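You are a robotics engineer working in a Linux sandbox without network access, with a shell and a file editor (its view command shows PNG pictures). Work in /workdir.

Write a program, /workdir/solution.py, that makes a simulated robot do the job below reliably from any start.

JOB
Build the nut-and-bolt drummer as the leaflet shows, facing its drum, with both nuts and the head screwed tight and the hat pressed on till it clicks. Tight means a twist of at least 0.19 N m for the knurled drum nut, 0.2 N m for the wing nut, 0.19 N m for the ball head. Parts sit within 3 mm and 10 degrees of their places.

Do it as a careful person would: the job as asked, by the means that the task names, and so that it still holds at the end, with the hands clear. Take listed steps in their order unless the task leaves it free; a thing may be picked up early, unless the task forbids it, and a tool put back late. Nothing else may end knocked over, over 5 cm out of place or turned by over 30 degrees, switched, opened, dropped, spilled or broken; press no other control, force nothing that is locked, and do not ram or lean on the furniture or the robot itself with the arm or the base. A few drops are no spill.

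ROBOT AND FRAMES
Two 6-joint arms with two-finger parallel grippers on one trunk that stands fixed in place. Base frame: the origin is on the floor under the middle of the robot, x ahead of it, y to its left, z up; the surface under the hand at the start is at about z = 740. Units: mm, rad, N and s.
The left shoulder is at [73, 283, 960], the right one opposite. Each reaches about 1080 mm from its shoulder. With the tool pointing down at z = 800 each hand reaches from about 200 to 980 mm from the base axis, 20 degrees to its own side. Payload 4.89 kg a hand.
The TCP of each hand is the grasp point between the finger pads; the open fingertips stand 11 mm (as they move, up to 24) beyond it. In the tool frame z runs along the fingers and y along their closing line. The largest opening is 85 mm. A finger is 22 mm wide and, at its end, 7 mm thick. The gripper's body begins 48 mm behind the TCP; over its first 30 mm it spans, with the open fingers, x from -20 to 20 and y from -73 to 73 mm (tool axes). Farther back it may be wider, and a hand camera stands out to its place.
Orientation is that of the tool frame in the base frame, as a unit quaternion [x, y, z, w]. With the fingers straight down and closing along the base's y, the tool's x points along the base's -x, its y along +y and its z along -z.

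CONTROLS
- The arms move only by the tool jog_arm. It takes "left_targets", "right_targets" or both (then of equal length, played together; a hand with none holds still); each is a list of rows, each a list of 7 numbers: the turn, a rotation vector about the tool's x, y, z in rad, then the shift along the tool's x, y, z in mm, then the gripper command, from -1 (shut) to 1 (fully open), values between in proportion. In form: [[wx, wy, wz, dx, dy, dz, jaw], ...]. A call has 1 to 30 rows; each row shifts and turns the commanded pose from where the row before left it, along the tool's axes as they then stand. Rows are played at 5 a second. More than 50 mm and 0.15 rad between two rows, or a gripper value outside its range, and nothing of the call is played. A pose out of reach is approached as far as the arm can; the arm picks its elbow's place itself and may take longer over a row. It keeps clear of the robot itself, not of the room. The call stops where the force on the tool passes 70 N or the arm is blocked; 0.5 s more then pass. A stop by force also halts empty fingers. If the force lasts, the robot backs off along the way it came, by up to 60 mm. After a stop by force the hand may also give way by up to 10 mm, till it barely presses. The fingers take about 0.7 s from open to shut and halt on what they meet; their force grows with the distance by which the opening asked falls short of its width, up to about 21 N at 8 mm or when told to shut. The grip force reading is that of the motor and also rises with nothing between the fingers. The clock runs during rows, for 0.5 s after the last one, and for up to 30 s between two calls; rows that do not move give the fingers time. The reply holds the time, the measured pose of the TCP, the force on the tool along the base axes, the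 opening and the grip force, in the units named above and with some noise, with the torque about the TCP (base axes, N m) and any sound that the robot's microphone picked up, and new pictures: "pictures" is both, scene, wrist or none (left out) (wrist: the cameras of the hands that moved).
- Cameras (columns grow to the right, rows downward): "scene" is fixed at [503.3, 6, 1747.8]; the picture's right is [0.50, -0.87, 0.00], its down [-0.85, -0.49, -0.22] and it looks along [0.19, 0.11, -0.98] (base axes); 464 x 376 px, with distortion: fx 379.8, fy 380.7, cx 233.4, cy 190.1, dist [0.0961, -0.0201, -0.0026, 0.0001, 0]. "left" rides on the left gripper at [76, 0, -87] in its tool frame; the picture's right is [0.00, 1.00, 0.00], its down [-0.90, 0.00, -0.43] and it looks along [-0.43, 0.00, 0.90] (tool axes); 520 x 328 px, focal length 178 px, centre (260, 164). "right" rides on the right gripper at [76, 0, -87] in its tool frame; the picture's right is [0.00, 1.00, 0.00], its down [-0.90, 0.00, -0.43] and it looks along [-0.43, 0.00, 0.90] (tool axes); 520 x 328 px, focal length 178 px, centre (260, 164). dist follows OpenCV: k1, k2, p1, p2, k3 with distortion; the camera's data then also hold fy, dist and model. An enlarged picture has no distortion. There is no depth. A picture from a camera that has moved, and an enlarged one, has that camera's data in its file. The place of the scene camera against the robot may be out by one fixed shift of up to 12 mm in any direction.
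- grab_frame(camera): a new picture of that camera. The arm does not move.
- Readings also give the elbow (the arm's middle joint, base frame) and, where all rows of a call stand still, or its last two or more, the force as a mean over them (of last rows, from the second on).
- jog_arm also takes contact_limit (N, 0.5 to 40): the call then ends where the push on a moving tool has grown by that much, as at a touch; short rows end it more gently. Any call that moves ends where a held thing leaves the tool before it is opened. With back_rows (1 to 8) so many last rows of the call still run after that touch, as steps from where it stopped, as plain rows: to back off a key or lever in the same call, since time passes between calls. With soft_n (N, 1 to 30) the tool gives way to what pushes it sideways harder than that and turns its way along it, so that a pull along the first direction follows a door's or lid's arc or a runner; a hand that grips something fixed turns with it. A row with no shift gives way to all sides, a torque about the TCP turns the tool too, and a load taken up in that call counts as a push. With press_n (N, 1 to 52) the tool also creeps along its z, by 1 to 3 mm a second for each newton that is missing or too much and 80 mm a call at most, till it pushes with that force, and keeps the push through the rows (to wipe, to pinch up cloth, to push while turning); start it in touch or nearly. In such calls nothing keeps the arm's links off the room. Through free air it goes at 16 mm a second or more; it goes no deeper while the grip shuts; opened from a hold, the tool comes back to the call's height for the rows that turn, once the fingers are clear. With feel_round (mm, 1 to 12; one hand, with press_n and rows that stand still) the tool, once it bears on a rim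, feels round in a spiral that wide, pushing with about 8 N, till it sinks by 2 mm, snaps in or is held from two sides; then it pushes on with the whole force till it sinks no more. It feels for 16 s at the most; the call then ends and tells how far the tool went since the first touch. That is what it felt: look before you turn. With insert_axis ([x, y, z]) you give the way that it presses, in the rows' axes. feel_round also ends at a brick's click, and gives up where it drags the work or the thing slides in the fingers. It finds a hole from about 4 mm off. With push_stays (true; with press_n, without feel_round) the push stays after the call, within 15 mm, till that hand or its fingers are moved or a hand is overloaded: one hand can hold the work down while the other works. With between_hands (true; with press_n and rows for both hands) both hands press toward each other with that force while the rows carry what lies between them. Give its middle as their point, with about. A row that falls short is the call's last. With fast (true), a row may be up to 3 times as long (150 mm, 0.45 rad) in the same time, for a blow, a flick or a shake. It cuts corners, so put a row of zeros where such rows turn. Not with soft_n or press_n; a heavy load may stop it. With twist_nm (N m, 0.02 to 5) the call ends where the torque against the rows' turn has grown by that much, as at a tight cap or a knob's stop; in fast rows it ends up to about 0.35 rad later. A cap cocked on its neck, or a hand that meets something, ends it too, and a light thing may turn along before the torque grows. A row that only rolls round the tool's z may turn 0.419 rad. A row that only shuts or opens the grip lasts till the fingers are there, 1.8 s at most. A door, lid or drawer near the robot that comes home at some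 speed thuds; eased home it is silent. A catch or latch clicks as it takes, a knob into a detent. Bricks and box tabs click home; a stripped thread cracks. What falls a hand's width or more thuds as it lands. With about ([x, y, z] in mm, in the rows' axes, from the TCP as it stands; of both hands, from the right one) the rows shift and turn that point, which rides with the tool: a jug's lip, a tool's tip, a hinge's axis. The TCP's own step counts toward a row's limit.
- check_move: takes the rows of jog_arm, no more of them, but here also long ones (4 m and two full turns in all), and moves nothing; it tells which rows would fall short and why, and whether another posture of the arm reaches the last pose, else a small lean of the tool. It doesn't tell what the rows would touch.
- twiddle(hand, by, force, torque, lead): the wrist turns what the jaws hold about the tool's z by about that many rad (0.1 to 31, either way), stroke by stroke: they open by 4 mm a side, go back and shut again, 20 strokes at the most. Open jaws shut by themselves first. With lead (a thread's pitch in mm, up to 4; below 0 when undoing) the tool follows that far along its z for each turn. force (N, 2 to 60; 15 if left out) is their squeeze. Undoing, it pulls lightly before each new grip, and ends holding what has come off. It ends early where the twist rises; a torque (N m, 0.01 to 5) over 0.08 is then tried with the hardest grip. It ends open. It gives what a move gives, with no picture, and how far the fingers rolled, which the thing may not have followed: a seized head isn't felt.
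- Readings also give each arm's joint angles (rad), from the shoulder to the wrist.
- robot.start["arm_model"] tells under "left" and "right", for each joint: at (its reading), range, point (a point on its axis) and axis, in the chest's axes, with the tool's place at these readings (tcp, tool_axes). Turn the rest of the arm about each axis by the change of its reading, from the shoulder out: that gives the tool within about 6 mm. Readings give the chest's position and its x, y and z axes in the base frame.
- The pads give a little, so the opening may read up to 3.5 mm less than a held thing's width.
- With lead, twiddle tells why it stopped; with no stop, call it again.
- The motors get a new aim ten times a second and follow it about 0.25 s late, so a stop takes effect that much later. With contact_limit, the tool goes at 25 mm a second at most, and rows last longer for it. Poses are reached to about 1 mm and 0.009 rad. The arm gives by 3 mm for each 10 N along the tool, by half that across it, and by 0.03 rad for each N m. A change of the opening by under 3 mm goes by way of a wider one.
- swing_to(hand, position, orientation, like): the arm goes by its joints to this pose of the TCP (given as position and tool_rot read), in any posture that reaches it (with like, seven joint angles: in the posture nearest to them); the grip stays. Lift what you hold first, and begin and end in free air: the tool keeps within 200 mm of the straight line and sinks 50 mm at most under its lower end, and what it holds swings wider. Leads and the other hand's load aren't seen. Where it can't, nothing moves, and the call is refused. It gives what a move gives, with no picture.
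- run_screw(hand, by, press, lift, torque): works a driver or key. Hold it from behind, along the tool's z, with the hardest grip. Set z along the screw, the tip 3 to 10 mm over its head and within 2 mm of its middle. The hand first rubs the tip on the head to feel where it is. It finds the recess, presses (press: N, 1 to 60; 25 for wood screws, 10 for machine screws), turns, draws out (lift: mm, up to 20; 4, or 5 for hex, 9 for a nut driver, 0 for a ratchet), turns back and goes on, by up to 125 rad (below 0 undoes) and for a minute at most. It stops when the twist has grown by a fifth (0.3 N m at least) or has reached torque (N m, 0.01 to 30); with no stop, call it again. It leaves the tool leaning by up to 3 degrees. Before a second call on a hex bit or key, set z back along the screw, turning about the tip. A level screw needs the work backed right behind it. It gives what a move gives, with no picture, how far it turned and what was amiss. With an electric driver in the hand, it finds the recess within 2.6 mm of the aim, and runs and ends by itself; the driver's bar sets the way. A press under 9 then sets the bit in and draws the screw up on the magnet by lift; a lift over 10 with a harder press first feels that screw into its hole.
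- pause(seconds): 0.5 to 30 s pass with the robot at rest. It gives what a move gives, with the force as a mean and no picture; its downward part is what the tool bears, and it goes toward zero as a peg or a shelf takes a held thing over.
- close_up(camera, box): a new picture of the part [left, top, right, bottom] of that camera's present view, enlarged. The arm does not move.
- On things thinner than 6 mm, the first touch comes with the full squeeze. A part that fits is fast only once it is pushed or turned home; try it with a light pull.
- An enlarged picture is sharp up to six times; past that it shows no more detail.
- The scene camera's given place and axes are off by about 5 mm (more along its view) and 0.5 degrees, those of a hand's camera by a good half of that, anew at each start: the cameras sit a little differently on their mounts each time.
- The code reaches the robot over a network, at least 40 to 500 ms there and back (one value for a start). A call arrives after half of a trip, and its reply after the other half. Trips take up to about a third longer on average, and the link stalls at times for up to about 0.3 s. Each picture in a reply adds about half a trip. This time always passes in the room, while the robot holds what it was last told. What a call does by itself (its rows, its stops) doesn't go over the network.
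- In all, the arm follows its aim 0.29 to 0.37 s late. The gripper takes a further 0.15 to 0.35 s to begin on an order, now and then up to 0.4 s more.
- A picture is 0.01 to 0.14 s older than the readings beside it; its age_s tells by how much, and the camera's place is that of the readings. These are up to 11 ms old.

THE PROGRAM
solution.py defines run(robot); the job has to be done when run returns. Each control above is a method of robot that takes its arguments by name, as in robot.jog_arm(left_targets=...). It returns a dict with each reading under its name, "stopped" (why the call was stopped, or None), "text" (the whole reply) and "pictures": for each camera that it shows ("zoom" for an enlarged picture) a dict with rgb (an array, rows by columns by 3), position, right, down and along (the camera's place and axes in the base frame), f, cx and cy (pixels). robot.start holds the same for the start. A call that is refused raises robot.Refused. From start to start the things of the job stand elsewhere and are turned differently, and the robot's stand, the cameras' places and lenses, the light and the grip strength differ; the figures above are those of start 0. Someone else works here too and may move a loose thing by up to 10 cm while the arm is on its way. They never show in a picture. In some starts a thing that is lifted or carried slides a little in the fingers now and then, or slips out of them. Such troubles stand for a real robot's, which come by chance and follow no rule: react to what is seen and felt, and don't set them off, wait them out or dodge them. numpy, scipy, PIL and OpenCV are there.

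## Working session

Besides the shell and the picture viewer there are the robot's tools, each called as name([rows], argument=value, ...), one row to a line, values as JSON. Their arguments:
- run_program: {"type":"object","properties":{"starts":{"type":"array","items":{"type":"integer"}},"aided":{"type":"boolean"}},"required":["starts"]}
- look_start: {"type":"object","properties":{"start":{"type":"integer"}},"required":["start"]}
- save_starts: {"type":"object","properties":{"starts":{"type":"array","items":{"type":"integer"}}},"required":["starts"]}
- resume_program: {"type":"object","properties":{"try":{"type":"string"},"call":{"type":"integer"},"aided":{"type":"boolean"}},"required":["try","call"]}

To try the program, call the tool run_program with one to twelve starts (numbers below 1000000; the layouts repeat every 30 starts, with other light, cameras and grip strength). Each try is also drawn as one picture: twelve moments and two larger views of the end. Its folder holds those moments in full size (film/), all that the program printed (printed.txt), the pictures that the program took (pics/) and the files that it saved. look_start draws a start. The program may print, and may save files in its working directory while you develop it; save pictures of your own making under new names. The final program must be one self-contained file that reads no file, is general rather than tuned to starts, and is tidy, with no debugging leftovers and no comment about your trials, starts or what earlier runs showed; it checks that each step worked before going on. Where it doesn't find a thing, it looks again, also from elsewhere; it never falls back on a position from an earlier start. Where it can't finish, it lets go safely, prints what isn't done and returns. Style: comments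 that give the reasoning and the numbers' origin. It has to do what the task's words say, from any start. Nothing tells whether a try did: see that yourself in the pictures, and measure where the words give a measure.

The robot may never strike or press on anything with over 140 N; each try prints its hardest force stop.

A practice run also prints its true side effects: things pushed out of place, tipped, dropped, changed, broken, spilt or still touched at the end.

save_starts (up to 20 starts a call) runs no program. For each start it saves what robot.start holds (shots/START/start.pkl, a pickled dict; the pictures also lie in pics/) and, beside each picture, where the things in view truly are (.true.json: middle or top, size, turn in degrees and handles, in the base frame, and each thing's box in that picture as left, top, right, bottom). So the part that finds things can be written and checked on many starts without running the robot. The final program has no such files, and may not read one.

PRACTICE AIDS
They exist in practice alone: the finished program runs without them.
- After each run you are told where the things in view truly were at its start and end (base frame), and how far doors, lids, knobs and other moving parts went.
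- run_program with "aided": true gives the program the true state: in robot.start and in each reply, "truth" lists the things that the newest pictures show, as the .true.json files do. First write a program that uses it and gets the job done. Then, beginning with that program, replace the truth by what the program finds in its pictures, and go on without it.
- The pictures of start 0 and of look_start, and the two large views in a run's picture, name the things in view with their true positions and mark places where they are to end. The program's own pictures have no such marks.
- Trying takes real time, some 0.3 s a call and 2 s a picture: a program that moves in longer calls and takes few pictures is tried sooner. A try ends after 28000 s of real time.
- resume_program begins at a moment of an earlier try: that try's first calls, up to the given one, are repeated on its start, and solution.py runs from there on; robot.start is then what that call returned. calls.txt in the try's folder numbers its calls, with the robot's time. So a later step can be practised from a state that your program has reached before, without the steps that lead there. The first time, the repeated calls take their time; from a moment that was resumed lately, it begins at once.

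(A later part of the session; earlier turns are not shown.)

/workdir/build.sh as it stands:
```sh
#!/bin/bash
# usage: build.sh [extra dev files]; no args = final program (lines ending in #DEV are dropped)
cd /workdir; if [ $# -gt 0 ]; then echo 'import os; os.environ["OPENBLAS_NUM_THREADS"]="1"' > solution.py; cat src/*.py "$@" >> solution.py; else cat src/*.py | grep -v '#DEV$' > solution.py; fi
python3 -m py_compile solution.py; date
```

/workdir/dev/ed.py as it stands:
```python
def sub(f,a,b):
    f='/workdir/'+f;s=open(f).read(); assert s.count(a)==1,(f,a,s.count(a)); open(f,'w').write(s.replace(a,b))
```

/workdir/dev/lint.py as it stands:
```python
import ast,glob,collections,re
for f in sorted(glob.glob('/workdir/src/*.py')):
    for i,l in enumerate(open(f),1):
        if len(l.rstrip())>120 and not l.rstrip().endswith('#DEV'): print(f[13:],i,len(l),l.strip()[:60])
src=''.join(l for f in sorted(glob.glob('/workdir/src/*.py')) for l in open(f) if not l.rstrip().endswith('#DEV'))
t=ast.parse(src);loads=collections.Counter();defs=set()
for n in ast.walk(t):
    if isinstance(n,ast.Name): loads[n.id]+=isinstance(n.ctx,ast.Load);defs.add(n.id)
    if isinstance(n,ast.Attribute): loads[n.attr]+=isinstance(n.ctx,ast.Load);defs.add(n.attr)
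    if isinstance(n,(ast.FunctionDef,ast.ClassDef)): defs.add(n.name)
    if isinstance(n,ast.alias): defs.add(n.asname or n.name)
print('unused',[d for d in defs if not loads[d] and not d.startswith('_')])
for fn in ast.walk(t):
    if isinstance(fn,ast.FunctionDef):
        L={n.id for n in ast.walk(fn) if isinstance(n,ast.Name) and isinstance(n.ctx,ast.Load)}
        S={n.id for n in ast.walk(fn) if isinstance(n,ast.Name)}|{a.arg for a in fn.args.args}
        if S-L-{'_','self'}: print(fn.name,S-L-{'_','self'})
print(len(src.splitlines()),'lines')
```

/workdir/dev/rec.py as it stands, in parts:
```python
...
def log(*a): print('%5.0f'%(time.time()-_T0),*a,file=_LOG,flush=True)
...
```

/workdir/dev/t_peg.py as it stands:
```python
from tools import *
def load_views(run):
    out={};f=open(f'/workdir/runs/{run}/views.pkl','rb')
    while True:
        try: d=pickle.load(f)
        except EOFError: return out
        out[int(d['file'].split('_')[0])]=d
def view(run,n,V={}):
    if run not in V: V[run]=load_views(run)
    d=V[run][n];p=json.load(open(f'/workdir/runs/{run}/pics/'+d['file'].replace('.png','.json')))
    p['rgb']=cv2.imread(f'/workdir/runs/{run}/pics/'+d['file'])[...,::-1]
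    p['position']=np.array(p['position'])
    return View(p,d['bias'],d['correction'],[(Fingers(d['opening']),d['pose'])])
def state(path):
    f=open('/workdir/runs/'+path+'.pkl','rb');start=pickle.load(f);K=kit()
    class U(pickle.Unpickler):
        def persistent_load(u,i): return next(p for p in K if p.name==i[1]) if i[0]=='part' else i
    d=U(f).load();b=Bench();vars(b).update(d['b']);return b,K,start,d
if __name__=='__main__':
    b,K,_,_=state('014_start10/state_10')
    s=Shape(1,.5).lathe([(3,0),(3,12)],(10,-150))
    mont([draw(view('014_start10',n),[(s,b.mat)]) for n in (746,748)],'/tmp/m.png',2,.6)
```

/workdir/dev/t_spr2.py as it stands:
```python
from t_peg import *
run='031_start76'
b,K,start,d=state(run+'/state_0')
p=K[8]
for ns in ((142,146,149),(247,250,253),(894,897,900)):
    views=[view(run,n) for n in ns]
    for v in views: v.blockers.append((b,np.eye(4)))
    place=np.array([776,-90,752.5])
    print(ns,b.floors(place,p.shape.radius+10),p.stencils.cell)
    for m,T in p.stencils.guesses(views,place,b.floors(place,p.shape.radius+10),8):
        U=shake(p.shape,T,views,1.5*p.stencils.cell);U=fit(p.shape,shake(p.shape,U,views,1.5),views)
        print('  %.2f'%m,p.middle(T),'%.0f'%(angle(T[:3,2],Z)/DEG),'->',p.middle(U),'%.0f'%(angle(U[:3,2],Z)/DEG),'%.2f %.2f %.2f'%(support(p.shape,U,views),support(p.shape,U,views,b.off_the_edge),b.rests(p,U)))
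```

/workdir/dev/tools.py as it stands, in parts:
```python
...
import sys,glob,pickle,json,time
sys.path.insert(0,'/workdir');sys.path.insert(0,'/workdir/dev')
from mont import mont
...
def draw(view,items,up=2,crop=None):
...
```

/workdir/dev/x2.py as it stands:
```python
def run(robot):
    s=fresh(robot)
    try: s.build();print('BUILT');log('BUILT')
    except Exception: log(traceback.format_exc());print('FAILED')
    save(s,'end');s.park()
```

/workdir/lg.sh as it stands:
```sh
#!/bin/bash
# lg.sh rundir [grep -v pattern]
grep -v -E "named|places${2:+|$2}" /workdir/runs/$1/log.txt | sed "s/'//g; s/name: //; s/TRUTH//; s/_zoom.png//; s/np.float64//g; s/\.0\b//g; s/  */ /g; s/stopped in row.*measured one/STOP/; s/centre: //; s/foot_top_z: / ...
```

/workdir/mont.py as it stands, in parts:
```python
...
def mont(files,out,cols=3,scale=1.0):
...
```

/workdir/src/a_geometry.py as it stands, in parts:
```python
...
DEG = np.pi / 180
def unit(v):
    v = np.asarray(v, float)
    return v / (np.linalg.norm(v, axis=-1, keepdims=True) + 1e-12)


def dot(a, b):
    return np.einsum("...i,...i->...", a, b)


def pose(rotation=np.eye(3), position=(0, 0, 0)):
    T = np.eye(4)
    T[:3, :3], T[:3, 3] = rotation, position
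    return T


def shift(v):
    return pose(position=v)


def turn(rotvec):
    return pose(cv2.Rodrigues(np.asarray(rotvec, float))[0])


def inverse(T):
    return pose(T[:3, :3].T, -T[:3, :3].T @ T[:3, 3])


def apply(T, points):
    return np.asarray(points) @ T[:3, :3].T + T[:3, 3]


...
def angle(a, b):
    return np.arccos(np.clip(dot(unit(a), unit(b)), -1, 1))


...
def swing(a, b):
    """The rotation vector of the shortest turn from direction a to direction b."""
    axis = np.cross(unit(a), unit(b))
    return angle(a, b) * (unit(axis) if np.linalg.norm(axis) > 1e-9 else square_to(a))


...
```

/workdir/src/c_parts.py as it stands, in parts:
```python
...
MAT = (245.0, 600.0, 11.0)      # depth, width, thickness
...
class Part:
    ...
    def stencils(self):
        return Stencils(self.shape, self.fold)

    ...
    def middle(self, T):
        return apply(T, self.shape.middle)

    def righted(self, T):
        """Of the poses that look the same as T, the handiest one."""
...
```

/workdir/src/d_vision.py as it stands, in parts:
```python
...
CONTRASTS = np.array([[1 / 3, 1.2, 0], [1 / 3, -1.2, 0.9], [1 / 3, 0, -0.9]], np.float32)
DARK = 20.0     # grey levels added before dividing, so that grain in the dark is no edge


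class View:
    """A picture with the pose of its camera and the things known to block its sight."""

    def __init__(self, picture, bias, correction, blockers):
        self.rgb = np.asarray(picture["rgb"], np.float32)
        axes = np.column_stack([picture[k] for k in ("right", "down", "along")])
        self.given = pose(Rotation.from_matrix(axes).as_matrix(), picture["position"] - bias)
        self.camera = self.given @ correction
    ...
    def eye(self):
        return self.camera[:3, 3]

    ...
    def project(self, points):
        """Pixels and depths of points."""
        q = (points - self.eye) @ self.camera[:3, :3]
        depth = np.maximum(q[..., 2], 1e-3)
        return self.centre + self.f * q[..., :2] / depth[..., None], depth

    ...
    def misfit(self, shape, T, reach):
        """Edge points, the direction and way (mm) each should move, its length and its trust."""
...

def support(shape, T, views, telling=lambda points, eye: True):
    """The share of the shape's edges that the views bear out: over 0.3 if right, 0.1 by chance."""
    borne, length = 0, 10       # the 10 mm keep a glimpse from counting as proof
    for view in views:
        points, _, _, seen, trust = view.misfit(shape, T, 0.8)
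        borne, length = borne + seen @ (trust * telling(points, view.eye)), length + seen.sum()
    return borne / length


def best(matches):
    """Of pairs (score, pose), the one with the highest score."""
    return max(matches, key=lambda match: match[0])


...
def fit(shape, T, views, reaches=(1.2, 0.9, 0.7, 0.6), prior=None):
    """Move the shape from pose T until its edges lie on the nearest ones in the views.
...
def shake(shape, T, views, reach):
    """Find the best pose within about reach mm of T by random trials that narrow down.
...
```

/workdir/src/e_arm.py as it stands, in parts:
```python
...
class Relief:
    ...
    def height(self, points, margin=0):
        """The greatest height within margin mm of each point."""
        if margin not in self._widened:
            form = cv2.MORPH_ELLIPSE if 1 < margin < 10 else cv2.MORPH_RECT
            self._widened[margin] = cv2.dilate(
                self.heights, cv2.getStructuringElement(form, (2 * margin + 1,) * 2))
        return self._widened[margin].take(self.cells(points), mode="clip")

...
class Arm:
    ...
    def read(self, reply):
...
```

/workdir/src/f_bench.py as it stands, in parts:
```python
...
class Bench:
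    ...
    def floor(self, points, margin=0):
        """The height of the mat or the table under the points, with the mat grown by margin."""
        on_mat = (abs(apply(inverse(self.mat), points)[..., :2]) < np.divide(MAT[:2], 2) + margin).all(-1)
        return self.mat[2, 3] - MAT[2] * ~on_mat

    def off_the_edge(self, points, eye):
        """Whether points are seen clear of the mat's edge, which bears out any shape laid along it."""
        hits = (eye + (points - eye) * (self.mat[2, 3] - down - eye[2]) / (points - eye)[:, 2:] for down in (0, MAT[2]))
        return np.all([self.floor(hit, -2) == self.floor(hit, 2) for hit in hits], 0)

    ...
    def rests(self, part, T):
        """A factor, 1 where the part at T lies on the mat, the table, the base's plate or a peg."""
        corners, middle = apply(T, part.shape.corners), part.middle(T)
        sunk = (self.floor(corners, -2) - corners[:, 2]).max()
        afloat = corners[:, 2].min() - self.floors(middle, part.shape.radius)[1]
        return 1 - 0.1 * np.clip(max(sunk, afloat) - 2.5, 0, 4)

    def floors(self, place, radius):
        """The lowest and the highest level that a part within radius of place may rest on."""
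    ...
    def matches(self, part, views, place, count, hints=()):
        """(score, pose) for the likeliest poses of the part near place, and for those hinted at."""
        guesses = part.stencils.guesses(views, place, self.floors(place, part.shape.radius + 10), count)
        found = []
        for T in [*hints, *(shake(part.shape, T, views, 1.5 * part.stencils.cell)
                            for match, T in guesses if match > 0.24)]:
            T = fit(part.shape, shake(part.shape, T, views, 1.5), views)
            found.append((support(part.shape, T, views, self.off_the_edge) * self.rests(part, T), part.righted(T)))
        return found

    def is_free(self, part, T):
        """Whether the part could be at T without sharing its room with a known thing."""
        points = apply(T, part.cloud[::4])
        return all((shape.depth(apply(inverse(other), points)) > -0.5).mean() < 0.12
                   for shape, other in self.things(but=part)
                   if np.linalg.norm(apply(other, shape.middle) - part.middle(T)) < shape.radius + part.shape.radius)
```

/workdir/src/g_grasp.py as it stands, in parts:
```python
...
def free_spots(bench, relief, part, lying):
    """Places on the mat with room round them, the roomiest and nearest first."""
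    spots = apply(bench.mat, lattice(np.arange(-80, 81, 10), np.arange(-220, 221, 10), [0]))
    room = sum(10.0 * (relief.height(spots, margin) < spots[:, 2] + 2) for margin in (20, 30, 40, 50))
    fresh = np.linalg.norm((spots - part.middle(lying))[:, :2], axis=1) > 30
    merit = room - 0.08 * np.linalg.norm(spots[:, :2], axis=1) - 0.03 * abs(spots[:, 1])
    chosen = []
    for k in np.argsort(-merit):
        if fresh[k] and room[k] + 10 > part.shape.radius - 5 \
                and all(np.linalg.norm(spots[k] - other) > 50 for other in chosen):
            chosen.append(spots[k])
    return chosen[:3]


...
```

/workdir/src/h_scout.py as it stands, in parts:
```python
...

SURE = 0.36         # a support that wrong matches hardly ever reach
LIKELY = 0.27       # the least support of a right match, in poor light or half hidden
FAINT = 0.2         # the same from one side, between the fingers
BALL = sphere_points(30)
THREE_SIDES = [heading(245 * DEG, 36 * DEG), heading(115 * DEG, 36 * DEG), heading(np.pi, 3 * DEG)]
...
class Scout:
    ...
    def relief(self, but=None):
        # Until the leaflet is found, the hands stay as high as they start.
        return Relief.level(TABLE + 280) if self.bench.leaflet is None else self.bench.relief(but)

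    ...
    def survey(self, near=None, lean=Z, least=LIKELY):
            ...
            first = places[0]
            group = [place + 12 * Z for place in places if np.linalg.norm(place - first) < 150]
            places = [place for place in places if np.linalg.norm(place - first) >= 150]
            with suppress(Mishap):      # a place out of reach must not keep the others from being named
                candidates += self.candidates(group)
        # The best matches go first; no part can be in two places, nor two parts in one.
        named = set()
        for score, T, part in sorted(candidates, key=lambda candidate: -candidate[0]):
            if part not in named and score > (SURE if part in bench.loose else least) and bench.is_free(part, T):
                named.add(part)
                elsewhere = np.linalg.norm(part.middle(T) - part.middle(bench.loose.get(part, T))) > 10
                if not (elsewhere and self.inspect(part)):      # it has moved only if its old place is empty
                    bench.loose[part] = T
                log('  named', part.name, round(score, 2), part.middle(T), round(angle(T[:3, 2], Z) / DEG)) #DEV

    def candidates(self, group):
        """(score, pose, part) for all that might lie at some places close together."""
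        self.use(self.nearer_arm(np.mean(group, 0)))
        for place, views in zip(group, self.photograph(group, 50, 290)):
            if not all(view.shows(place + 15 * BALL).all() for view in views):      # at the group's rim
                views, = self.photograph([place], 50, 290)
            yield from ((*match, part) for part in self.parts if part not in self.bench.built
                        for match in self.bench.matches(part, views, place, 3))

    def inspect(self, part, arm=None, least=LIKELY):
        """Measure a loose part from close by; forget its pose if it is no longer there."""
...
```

```bash
cd /workdir; cat > /tmp/e2.py <<'EOF'
import sys; sys.path.insert(0,'/workdir/dev')
from ed import sub
sub('src/f_bench.py','''        guesses = part.stencils.guesses(views, place, self.floors(place, part.shape.radius + 10), count)
        found = []
        for T in [*hints, *(shake(part.shape, T, views, 1.5 * part.stencils.cell)
                            for match, T in guesses if match > 0.24)]:
            T = fit(part.shape, shake(part.shape, T, views, 1.5), views)
            found.append((support(part.shape, T, views, self.off_the_edge) * self.rests(part, T), part.righted(T)))
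        return found
''','''        def refined(T):
            T = fit(part.shape, shake(part.shape, T, views, 1.5), views)
            return support(part.shape, T, views, self.off_the_edge) * self.rests(part, T), part.righted(T)

        guesses = part.stencils.guesses(views, place, self.floors(place, part.shape.radius + 10), count)
        found = [refined(T) for T in hints] \\
            + [refined(shake(part.shape, T, views, 1.5 * part.stencils.cell)) for match, T in guesses if match > 0.24]
        # A fit may get caught a little aslant or afloat, where the part really stands on the floor.
        for T in [T for score, T in found if score > 0.15 and angle(T[:3, 2], Z) < 20 * DEG]:
            foot = np.r_[part.middle(T)[:2], self.floor(part.middle(T))]
            found.append(refined(shift(foot) @ turn(swing(T[:3, 2], Z)) @ pose(T[:3, :3])))
        return found
''')
sub('src/g_grasp.py','''    merit = room - 0.08''','''    airy = relief.height(spots, 75) < spots[:, 2] + 45      # room for the fingers' linkage, however it is turned
    merit = room + 15 * airy - 0.08''')
sub('src/h_scout.py','''            if part not in named and score > (SURE if part in bench.loose else least) and bench.is_free(part, T):
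                named.add(part)
                elsewhere = np.linalg.norm(part.middle(T) - part.middle(bench.loose.get(part, T))) > 10
                if not (elsewhere and self.inspect(part)):      # it has moved only if its old place is empty
                    bench.loose[part] = T
''','''            if part not in named and score > (SURE if part in bench.loose else FAINT) and bench.is_free(part, T):
                elsewhere = np.linalg.norm(part.middle(T) - part.middle(bench.loose.get(part, T))) > 10
                if not (elsewhere and self.inspect(part)):      # it has moved only if its old place is empty
                    bench.loose[part] = T
                if score > LIKELY or self.inspect(part, None, least):       # a doubtful match must hold from close by
                    named.add(part)
''')
sub('src/h_scout.py','''            yield from ((*match, part) for part in self.parts if part not in self.bench.built
                        for match in self.bench.matches(part, views, place, 3))
''','''            for part in self.parts:
                if part not in self.bench.built and (matches := self.bench.matches(part, views, place, 3)):
                    yield *best(matches), part
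''')
EOF
python /tmp/e2.py; python dev/lint.py; cd dev; cat >> t_spr2.py <<'EOF'
    for m,U in b.matches(p,views,place,3): print('    match %.2f'%m,p.middle(U),'%.0f'%(angle(U[:3,2],Z)/DEG))
EOF
sed -i 's/,8):/,0 or 1):/' t_spr2.py; python t_spr2.py
```

```text
unused ['run']
2338 lines
(142, 146, 149) (np.float64(740.151034090932), np.float64(751.151034090932)) 1.568904506324902
  0.44 [772.86 -85.29 763.48] 14 -> [771.62 -87.83 760.57] 8 0.29 0.21 1.00
    match 0.21 [771.62 -87.83 760.57] 8
    match 0.19 [771.74 -88.93 765.55] 8
    match 0.21 [771.44 -88.67 763.62] 8
    match 0.20 [771.72 -89.4  758.75] 4
    match 0.20 [772.05 -91.15 761.61] 6
    match 0.21 [771.73 -89.25 761.29] 5
(247, 250, 253) (np.float64(740.151034090932), np.float64(751.151034090932)) 1.568904506324902
  0.44 [772.86 -86.86 765.05] 3 -> [774.22 -83.81 759.1 ] 9 0.27 0.23 1.00
    match 0.23 [774.22 -83.81 759.1 ] 9
    match 0.26 [773.59 -89.06 761.99] 10
    match 0.25 [773.68 -89.85 762.3 ] 6
    match 0.24 [774.07 -84.13 758.73] 2
    match 0.29 [773.39 -89.06 758.03] 0
    match 0.29 [773.63 -89.48 758.04] 2
(894, 897, 900) (np.float64(740.151034090932), np.float64(751.151034090932)) 1.568904506324902
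  0.44 [772.86 -86.86 765.05] 3 -> [774.48 -83.99 763.64] 10 0.27 0.25 1.00
    match 0.25 [774.48 -83.99 763.64] 10
    match 0.19 [771.9  -89.11 766.05] 9
    match 0.18 [771.64 -89.54 766.4 ] 5
    match 0.24 [774.45 -83.83 757.67] 1
    match 0.20 [772.38 -91.23 762.21] 7
    match 0.22 [772.37 -88.54 757.96] 4
```

```bash
cd /workdir/dev; cat > t_spr3.py <<'EOF'
from t_peg import *
run='031_start76'
b,K,start,d=state(run+'/state_0')
p=K[8]
for ns in ((142,146,149),(894,897,900)):
    views=[view(run,n) for n in ns]
    for v in views: v.blockers.append((b,np.eye(4)))
    o=[]
    for y in range(0,360,30):
        T=shift((773.14,-88.58,739.6))@turn(Z*y*DEG);U=fit(p.shape,T,views)
        o.append('%.2f/%.2f'%(support(p.shape,U,views),support(p.shape,U,views,b.off_the_edge)))
    print(*o)
EOF
python t_spr3.py; cd ..; grep -h "named" runs/03[01]_*/log.txt | awk '{s=""; for(i=3;i<=NF;i++){ if($i ~ /^0\./){print $i, s; break}; s=s" "$i}}' | sort -n | head -20 | tr '\n' ';'; echo; grep -h " inspect" runs/03[01]_*/log.txt | awk '{s=""; for(i=3;i<=NF;i++){ if($i ~ /^0\./){print $i, s; break}; s=s" "$i}}' | sort -n | head -30 | tr '\n' ';'
```

```text
0.33/0.27 0.33/0.27 0.33/0.27 0.36/0.30 0.35/0.29 0.33/0.28 0.33/0.28 0.32/0.27 0.28/0.23 0.30/0.24 0.33/0.27 0.33/0.28
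0.31/0.25 0.31/0.26 0.32/0.26 0.35/0.29 0.34/0.28 0.32/0.27 0.32/0.27 0.31/0.27 0.27/0.22 0.29/0.24 0.31/0.25 0.31/0.25
0.24  body spring;0.29  body spring;0.29  knurled drum nut;0.31  body spring;0.31  knurled drum nut;0.32  body spring;0.32  body spring;0.33  body spring;0.33  knurled drum nut;0.33  knurled drum nut;0.34  knurled drum nut;0.35  knurled drum nut;0.35  knurled drum nut;0.35  leg piece;0.36  body spring;0.36  knurled drum nut;0.37  arm piece;0.37  arm piece;0.37  arm piece;0.37  ball head;
0.0  leg piece;0.01  long stool nut;0.02  wing nut;0.22  copper drum;0.31  knurled drum nut;0.33  knurled drum nut;0.34  wing nut;0.35  body spring;0.35  knurled drum nut;0.36  arm piece;0.36  arm piece;0.37  body spring;0.37  knurled drum nut;0.38  body spring;0.38  knurled drum nut;0.39  arm piece;0.39  ball head;0.39  body spring;0.39  leg piece;0.39  leg piece;0.4  arm piece;0.4  arm piece;0.4  arm piece;0.4  arm piece;0.4  wing nut;0.41  knurled drum nut;0.41  wing nut;0.42  arm piece;0.42  arm piece;0.42  body spring;
```

```bash
cd /workdir; grep -H -B2 -A8 "inspect copper drum 0.22" runs/03[01]_*/log.txt | cut -c1-200; grep -H "named copper drum" runs/03[01]_*/log.txt | cut -c1-120; grep -H -E "inspect knurled drum nut 0.3[1-5]" runs/03[01]_*/log.txt
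```

```text
runs/031_start68/log.txt-  448   named body spring 0.29 [724.1  294.01 757.95] 0
runs/031_start68/log.txt-  448 SAVED 0 189
runs/031_start68/log.txt:  460 inspect copper drum 0.22 [ 631.7  -152.32  768.3 ] [-0.26  0.11  0.23] 0
runs/031_start68/log.txt-  477 places [ 675. -196.] [ 744. -234.] [ 754. -278.]
runs/031_start68/log.txt-  500   named cymbal 0.7 [ 754.93 -255.48  765.23] 0
runs/031_start68/log.txt-  500   named copper drum 0.66 [ 689.71 -196.29  768.1 ] 0
runs/031_start68/log.txt-  519 inspect copper drum 0.7 [ 689.72 -196.26  767.96] [ 0.01  0.04 -0.15] 0
runs/031_start68/log.txt-  519 plan right 0.43 42 52.0 final True lean 0.0 0.0 tip [0.  0.  2.1] goal [695.1  -32.38 758.21]
runs/031_start68/log.txt-  525 last look 260_zoom.png 0.8 [ 0.15  0.27 -0.06]
runs/031_start68/log.txt-  547 held 266_zoom.png [0.13 0.51 0.48 0.45 0.45 0.45 0.38] tool shift [ 0.72 -0.26  4.42] turn [-0.03 -0.2  -0.  ]
runs/031_start68/log.txt-  552 held 268_zoom.png [0.73 0.7  0.67 0.64 0.35 0.04 0.05] tool shift [-0.54  0.09  0.12] turn [-0.01 -0.15  0.  ]
runs/030_start30/log.txt:  452   named copper drum 0.47 [ 843.17 -193.51  768.43] 0
runs/030_start37/log.txt:  408   named copper drum 0.59 [690.31 -74.61 769.27] 0
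runs/030_start43/log.txt:  498   named copper drum 0.64 [497.41 181.54 757.67] 0
runs/030_start45/log.txt:  498   named copper drum 0.61 [830.45 -59.27 768.36] 0
runs/030_start46/log.txt:  435   named copper drum 0.63 [474.4  -9.4 758.2] 0
runs/030_start48/log.txt:  470   named copper drum 0.6 [582.99 -90.46 757.59] 0
runs/031_start67/log.txt:  351   named copper drum 0.57 [689.92 -75.21 768.34] 0
runs/031_start68/log.txt:  448   named copper drum 0.65 [ 631.96 -152.43  768.06] 0
runs/031_start68/log.txt:  500   named copper drum 0.66 [ 689.71 -196.29  768.1 ] 0
runs/031_start75/log.txt:  428   named copper drum 0.63 [830.   -59.43 768.77] 0
runs/031_start76/log.txt:  406   named copper drum 0.59 [474.49  -8.64 757.42] 0
runs/031_start77/log.txt:  365   named copper drum 0.61 [720.48  68.18 768.82] 0
runs/031_start79/log.txt:  423   named copper drum 0.58 [ 548.8  -170.01  763.89] 19
runs/030_start30/log.txt:  617 inspect knurled drum nut 0.35 [605.93 255.75 748.39] [ 0.01  0.6  -0.25] 19
runs/030_start45/log.txt:  656 inspect knurled drum nut 0.33 [ 857.34 -214.74  757.69] [ 0.12 -0.18  0.51] 3
runs/031_start75/log.txt:  580 inspect knurled drum nut 0.31 [ 857.03 -214.73  757.8 ] [ 0.86  0.36 -0.03] 4
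```

```bash
cd /workdir; cat > /tmp/e3.py <<'EOF'
import sys; sys.path.insert(0,'/workdir/dev')
from ed import sub
sub('src/h_scout.py','''SURE = 0.36         # a support that wrong matches hardly ever reach
LIKELY = 0.27       # the least support of a right match, in poor light or half hidden
FAINT = 0.2         # the same from one side, between the fingers
''','')
sub('src/d_vision.py','''is no edge


class View''','''is no edge

# A match is judged by its support: the share of the shape's edges that the pictures bear out.
SURE = 0.36         # wrong matches hardly ever reach this
LIKELY = 0.27       # the least of a right match from close by, in poor light or half hidden
FAINT = 0.2         # the same from one side, between the fingers
CHANCE = 0.16       # a shape laid over any cluttered spot gets up to this


class View''')
sub('src/d_vision.py','''"""The share of the shape's edges that the views bear out: over 0.3 if right, 0.1 by chance."""''','''"""The share of the shape's edges that the views bear out; only telling points can count."""''')
sub('src/h_scout.py','else FAINT) and bench.is_free','else CHANCE) and bench.is_free')
sub('src/f_bench.py','score > 0.15 and','score > CHANCE and')
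EOF
python /tmp/e3.py; python dev/lint.py; grep -A3 "inspect knurled" runs/031_start75/log.txt | cut -c1-160; cd dev; cat > t_k.py <<'EOF'
from t_peg import *
import re
run='031_start75'
b,K,start,d=state(run+'/state_2');p=K[2]
n=int(re.search(r'inspect knurled.*\n.*\n.*last look (\d+)',open(f'/workdir/runs/{run}/log.txt').read()).group(1))
ns=[k for k in load_views(run) if k<n][-3:];views=[view(run,k) for k in ns]
for v in views: v.blockers.append((b,np.eye(4)))
M=b.matches(p,views,p.middle(b.loose[p]),8,[b.loose[p]]);print(np.array([m for m,_ in M]));T=best(M)[1];print(p.middle(T),angle(T[:3,2],Z)/DEG,[support(p.shape,T,[v]) for v in views])
mont([draw(v,[],2)[178:478,370:670] for v in views]+[draw(v,[(p.shape,T)],2)[178:478,370:670] for v in views],'/tmp/m.png',3,1)
EOF
python t_k.py
```

```text
unused ['run']
2341 lines
  580 inspect knurled drum nut 0.31 [ 857.03 -214.73  757.8 ] [ 0.86  0.36 -0.03] 4
  580 plan right 0.58 24.4 34.4 final True lean 3.0 0.0 tip [0. 0. 3.] goal [694.52  17.64 798.13]
  586 last look 310_zoom.png 0.48 [-0.2   0.06 -0.19]
  607 held 316_zoom.png [ 0.4   0.4   0.36  0.34  0.3   0.09 -0.03] tool shift [-0.08  0.07  0.12] turn [ 0.    0.19 -0.07]
[0.3  0.31 0.31 0.24 0.2  0.17 0.29 0.3  0.14 0.3  0.31 0.3  0.3  0.31 0.3 ]
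[ 857.03 -214.73  757.8 ] 3.5463964811233417 [np.float64(0.4777562701041841), np.float64(0.2734865972898165), np.float64(0.4593925934402293)]
```

View /tmp/m.png

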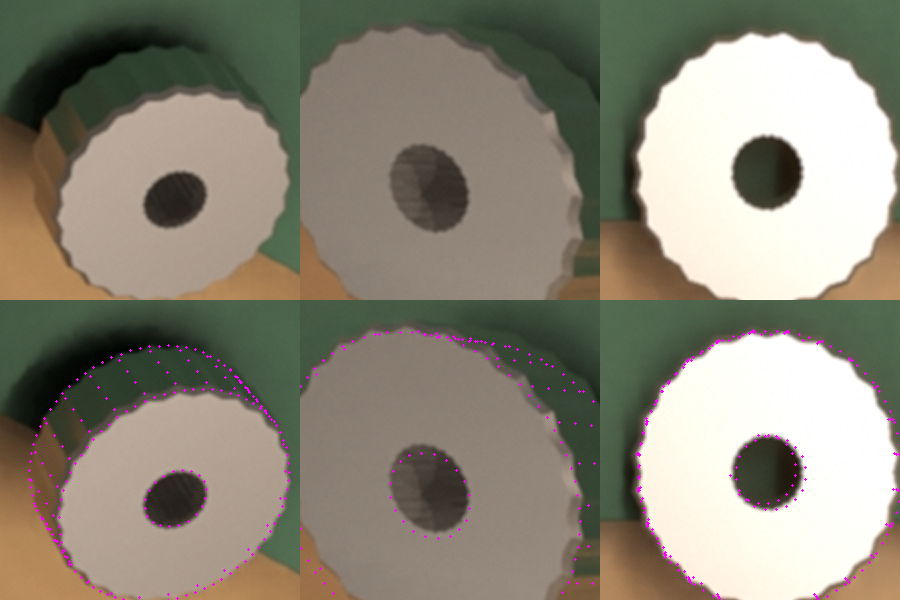

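```bash
cd /workdir; cat > /tmp/e4.py <<'EOF'
import sys; sys.path.insert(0,'/workdir/dev')
from ed import sub
sub('src/d_vision.py','telling=lambda points, eye: True','telling=lambda points, across, eye: True')
sub('src/d_vision.py','''        points, _, _, seen, trust = view.misfit(shape, T, 0.8)
        borne, length = borne + seen @ (trust * telling(points, view.eye)), length + seen.sum()''','''        points, across, _, seen, trust = view.misfit(shape, T, 0.8)
        borne, length = borne + seen @ (trust * telling(points, across, view.eye)), length + seen.sum()''')
sub('src/f_bench.py','''    def off_the_edge(self, points, eye):
        """Whether points are seen clear of the mat's edge, which bears out any shape laid along it."""
''','''    def off_the_edge(self, points, across, eye):
        """Whether edges are seen beside the mat's edge or crossing it; it bears out any that run along it."""
        x, y = (abs(apply(inverse(self.mat), points)[:, :2]) - np.divide(MAT[:2], 2)).T
        crossing = abs(dot(unit(across), self.mat[:3, (x > y).astype(int)].T)) > np.sin(18 * DEG)
''')
sub('src/f_bench.py','''        return np.all([self.floor(hit, -2)''','''        return crossing | np.all([self.floor(hit, -2)''')
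EOF
python /tmp/e4.py; python dev/lint.py; cd dev; python t_k.py; python t_spr2.py | grep match | sort | tail -4; cat > t_surv.py <<'EOF'
# replay the first survey's close-ups: best right and wrong scores per place
from t_peg import *
import re
for run in sys.argv[1:]:
    b,K,start,d=state(run+'/state_0');known=dict(b.loose);b.loose={}
    L=open(f'/workdir/runs/{run}/log.txt').read()
    pl=[np.array(x.split(),float) for x in re.findall(r'\[([^\]]*)\]',re.search(r'places (.*)',L).group(1))]
    V={}
    for n in load_views(run):
        if n<1.45*d['n']: V[n]=view(run,n)
    right=[];wrong=[]
    for q in pl:
        place=np.r_[q,0];place[2]=b.floor(place)+12.5
        c=[v for n,v in V.items() if np.linalg.norm(v.project(place)[0]-v.size/2)<12 and v.f>400 and np.linalg.norm(v.eye-place)<400][:3]
        if len(c)<2: continue
        for v in c: v.blockers=v.blockers[:1]+[(b,np.eye(4))]
        for p in K:
            b.loose={};M=b.matches(p,c,place,3)
            if M:
                s,T=best(M);b.loose=known
                if p in known and np.linalg.norm(p.middle(T)-p.middle(known[p]))<8: right.append((round(float(s),2),p.name))
                else: wrong.append((round(float(s),2),p.name,'FREE' if b.is_free(p,T) else ''))
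    R={}
    for s,n in sorted(right): R[n]=s
    print(run,'right',sorted(R.values()),'\n   wrong',sorted(wrong)[::-1][:3],[w for w in sorted(wrong)[::-1] if w[2]][:3],flush=True)
EOF
(python t_surv.py 031_start76 031_start75 031_start68 > /tmp/a.txt 2>&1 &) ; python t_surv.py 031_start77 031_start79 030_start30; sleep 20; cat /tmp/a.txt
```

```text
unused ['run']
2343 lines
[0.41 0.41 0.41 0.3  0.24 0.21 0.35 0.41 0.18 0.41 0.41 0.41 0.41 0.42 0.41 0.41]
[ 857.07 -214.7   757.79] 5.090669003738251 [np.float64(0.4272931534043425), np.float64(0.31991502206695854), np.float64(0.47678567672203825)]
    match 0.27 [773.68 -89.85 762.3 ] 6
    match 0.28 [773.59 -89.06 761.99] 10
    match 0.32 [773.63 -89.48 758.04] 2
    match 0.33 [773.39 -89.06 758.03] 0
031_start77 right [0.34, 0.66, 0.82] 
   wrong [(0.42, 'copper drum', 'FREE'), (0.36, 'cymbal', 'FREE'), (0.33, 'drum skin', 'FREE')] [(0.42, 'copper drum', 'FREE'), (0.36, 'cymbal', 'FREE'), (0.33, 'drum skin', 'FREE')]
031_start79 right [0.37, 0.49, 0.63, 0.78] 
   wrong [(0.38, 'cymbal tube', 'FREE'), (0.36, 'drum skin', ''), (0.34, 'wing nut', '')] [(0.38, 'cymbal tube', 'FREE'), (0.28, 'leg piece', 'FREE'), (0.25, 'cymbal', 'FREE')]
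030_start30 right [0.49, 0.53, 0.53, 0.63, 0.63, 0.67] 
   wrong [(0.3, 'drum skin', ''), (0.28, 'cymbal', ''), (0.27, 'knurled drum nut', '')] [(0.18, 'hat', 'FREE'), (0.12, 'arm piece', 'FREE'), (0.08, 'leg piece', 'FREE')]
031_start76 right [0.7, 0.78] 
   wrong [(0.45, 'cymbal tube', 'FREE'), (0.43, 'copper drum', 'FREE'), (0.43, 'copper drum', 'FREE')] [(0.45, 'cymbal tube', 'FREE'), (0.43, 'copper drum', 'FREE'), (0.43, 'copper drum', 'FREE')]
031_start75 right [0.46, 0.71] 
   wrong [(0.4, 'cymbal', ''), (0.36, 'cymbal', 'FREE'), (0.35, 'cymbal', '')] [(0.36, 'cymbal', 'FREE'), (0.32, 'drum skin', 'FREE'), (0.32, 'drum skin', 'FREE')]
031_start68 right [0.4, 0.44, 0.6] 
   wrong [(0.32, 'drum skin', ''), (0.29, 'cymbal', ''), (0.27, 'cymbal', '')] [(0.23, 'ball head', 'FREE'), (0.18, 'cymbal tube', 'FREE'), (0.11, 'body spring', 'FREE')]
```

```bash
cd /workdir/dev; python - <<'EOF'
s=open('t_surv.py').read()
s=s.replace("c=[v for n,v in V.items() if np.linalg.norm(v.project(place)[0]-v.size/2)<12 and v.f>400 and np.linalg.norm(v.eye-place)<400][:3]",
"""def its(v):
            px=v.project(place+50*BALL)[0];lo,hi=px.min(0),px.max(0)
            return np.linalg.norm((lo+hi)/2-v.size/2)<8 and abs(((hi-lo)/v.size).max()-1)<.04
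        c=[v for n,v in V.items() if its(v)][:3]""")
s=s.replace("'FREE' if b.is_free(p,T) else ''","'FREE%d %s %d'%(len(c),apply(inverse(b.mat),p.middle(T)).round(),angle(T[:3,2],Z)/DEG) if b.is_free(p,T) else ''")
s=s.replace("sorted(wrong)[::-1][:3],[w","sorted(wrong)[::-1][:1],[w")
open('t_surv.py','w').write(s)
EOF
(python t_surv.py 031_start76 031_start75 031_start68 > /tmp/a.txt 2>&1 &) ; python t_surv.py 031_start77 031_start79 030_start30; sleep 30; cat /tmp/a.txt
```

```text
031_start77 right [0.26, 0.35, 0.4, 0.42, 0.47, 0.48, 0.48, 0.51, 0.59, 0.61, 0.64] 
   wrong [(0.34, 'cymbal tube', 'FREE3 [214. 196.  21.] 29')] [(0.34, 'cymbal tube', 'FREE3 [214. 196.  21.] 29'), (0.33, 'cymbal tube', 'FREE3 [ 207. -213.   -6.] 91'), (0.27, 'cymbal', 'FREE3 [209. 203.  14.] 90')]
031_start79 right [0.37, 0.42, 0.46, 0.49, 0.51, 0.55, 0.58, 0.69, 0.76, 0.79] 
   wrong [(0.39, 'cymbal', 'FREE3 [146. 159.  15.] 52')] [(0.39, 'cymbal', 'FREE3 [146. 159.  15.] 52'), (0.31, 'cymbal tube', 'FREE3 [161. 166.   4.] 81'), (0.3, 'cymbal', 'FREE3 [  94. -393.   12.] 109')]
030_start30 right [0.39, 0.41, 0.44, 0.45, 0.5, 0.5, 0.54, 0.55, 0.56, 0.57, 0.63] 
   wrong [(0.33, 'cymbal tube', 'FREE3 [195. 216.  25.] 29')] [(0.33, 'cymbal tube', 'FREE3 [195. 216.  25.] 29'), (0.31, 'copper drum', 'FREE3 [192. 201.  10.] 91'), (0.3, 'cymbal tube', 'FREE3 [ 197. -196.   25.] 30')]
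031_start76 right [0.45, 0.47, 0.48, 0.48, 0.51, 0.58, 0.59, 0.59, 0.6, 0.67] 
   wrong [(0.32, 'cymbal tube', 'FREE3 [180. 191.  24.] 29')] [(0.32, 'cymbal tube', 'FREE3 [180. 191.  24.] 29'), (0.31, 'ball head', 'FREE3 [ 133. -116.   12.] 165'), (0.28, 'wing nut', 'FREE3 [ 135. -125.    5.] 78')]
031_start75 right [0.37, 0.41, 0.42, 0.5, 0.5, 0.53, 0.55, 0.6, 0.64, 0.66, 0.69] 
   wrong [(0.33, 'cymbal tube', 'FREE3 [191. 213.  -7.] 89')] [(0.33, 'cymbal tube', 'FREE3 [191. 213.  -7.] 89'), (0.27, 'cymbal tube', 'FREE3 [ 180. -197.   25.] 29'), (0.25, 'cymbal', 'FREE3 [188. 221.  11.] 90')]
031_start68 right [0.31, 0.37, 0.4, 0.41, 0.49, 0.51, 0.55, 0.56, 0.65, 0.68, 0.7, 0.76] 
   wrong [(0.31, 'cymbal tube', 'FREE2 [-86.  45.   5.] 89')] [(0.31, 'cymbal tube', 'FREE2 [-86.  45.   5.] 89'), (0.28, 'leg piece', 'FREE3 [-144.  207.   13.] 53'), (0.28, 'cymbal tube', 'FREE3 [217. 202.  -8.] 88')]
```

```bash
cd /workdir; cat > /tmp/e5.py <<'EOF'
import sys; sys.path.insert(0,'/workdir/dev')
from ed import sub
sub('src/h_scout.py','''                if score > LIKELY or self.inspect(part, None, least):       # a doubtful match must hold from close by
''','''                if score > least or self.inspect(part, None, SURE):     # a doubtful match is tried from close by
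''')
sub('src/d_vision.py','''CHANCE = 0.16       # a shape laid over any cluttered spot gets up to this''','''CHANCE = 0.16       # any shape fitted to any cluttered spot gets about this much''')
EOF
python /tmp/e5.py; python dev/lint.py; sed -n '/The best matches go first/,/def candidates/p' src/h_scout.py; for s in 77 79; do ./lg.sh 031_start$s | awk '/SAVED 9/{f=1} /SAVED 10/{f=0} f' | grep -E "plan|MISHAP|inspect|set down" | cut -c1-200; done;  ./lg.sh 031_start67 | awk '/SAVED 6/{f=1} /SAVED 7/{f=0} f' | grep -E "plan|MISHAP|inspect|set down" | cut -c1-200
```

```text
unused ['run']
2343 lines
        # The best matches go first; no part can be in two places, nor two parts in one.
        named = set()
        for score, T, part in sorted(candidates, key=lambda candidate: -candidate[0]):
            if part not in named and score > (SURE if part in bench.loose else CHANCE) and bench.is_free(part, T):
                elsewhere = np.linalg.norm(part.middle(T) - part.middle(bench.loose.get(part, T))) > 10
                if not (elsewhere and self.inspect(part)):      # it has moved only if its old place is empty
                    bench.loose[part] = T
                if score > least or self.inspect(part, None, SURE):     # a doubtful match is tried from close by
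                    named.add(part)
                log('  named', part.name, round(score, 2), part.middle(T), round(angle(T[:3, 2], Z) / DEG)) #DEV

    def candidates(self, group):
 1732 inspect arm piece 0.4 [737.52 319.87 754.8 ] [-0.17 -0.22 -0.8 ] 22
 1732 plan left 1.13 21.4 31.4 final True lean 21 0 tip [0. 0. 6.3] goal [596.22 182.3 836.79]
 1750 MISHAP arm piece the left hand was stopped in row 9 (left hand): the held thing left the tool
 1789 inspect arm piece 0.36 [724.67 335.43 777.65] [ 0.04 -0.6 -0.21] 92
 1790 plan left 6.5 12 22 final False lean 39 40 tip [-6. -1.9 6. ] goal [544.87 -28.61 769.56]
 1826 set down [-0.21 -0.47 0.21] [0.4 0.4 0.4]
 1845 inspect arm piece 0.47 [572.06 -17.49 756.27] [ 11.69 -7.86 -14.64] 24
 1845 plan left 1.4 21.4 31.4 final True lean 11 15 tip [-0.67 0.39 7.9 ] goal [596.22 182.3 836.79]
 2153 inspect arm piece 0.44 [765.31 299.36 755.92] [0.56 0.47 1.37] 24
 2153 plan left 1.31 21.4 31.4 final True lean 23 0 tip [ 0. -6. 6.3] goal [648.38 83.74 837.23]
 2177 MISHAP arm piece the left hand was stopped in row 20 (left hand): the held thing left the tool
 2251 inspect arm piece 0.44 [740.8 201.17 756.05] [-0.27 -0.07 0.62] 24
 2252 plan left 1.4 21.4 31.4 final True lean 11 14 tip [-0.67 0.39 7.9 ] goal [648.38 83.74 837.23]
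 1394 inspect long stool nut 0.63 [492.19 311.89 764.27] [-0.13 0.43 0.08] 0
 1394 plan left 0.66 23.8 33.8 final True lean 0 0 tip [ 0. 0. 18.7] goal [547.01 132.33 770.51]
 1408 MISHAP long stool nut the left hand was stopped in row 9 (left hand): the held thing left the tool
 1496 inspect long stool nut 0.62 [490.15 312.24 764.29] [-0.23 0.22 0.15] 0
 1496 plan left 0.71 23.8 33.8 final True lean 0 0 tip [ 0. 0. 18.7] goal [547.01 132.33 770.51]
```

```bash
cd /workdir; ./build.sh dev/rec.py dev/x2.py
```

```text
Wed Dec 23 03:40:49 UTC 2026
```

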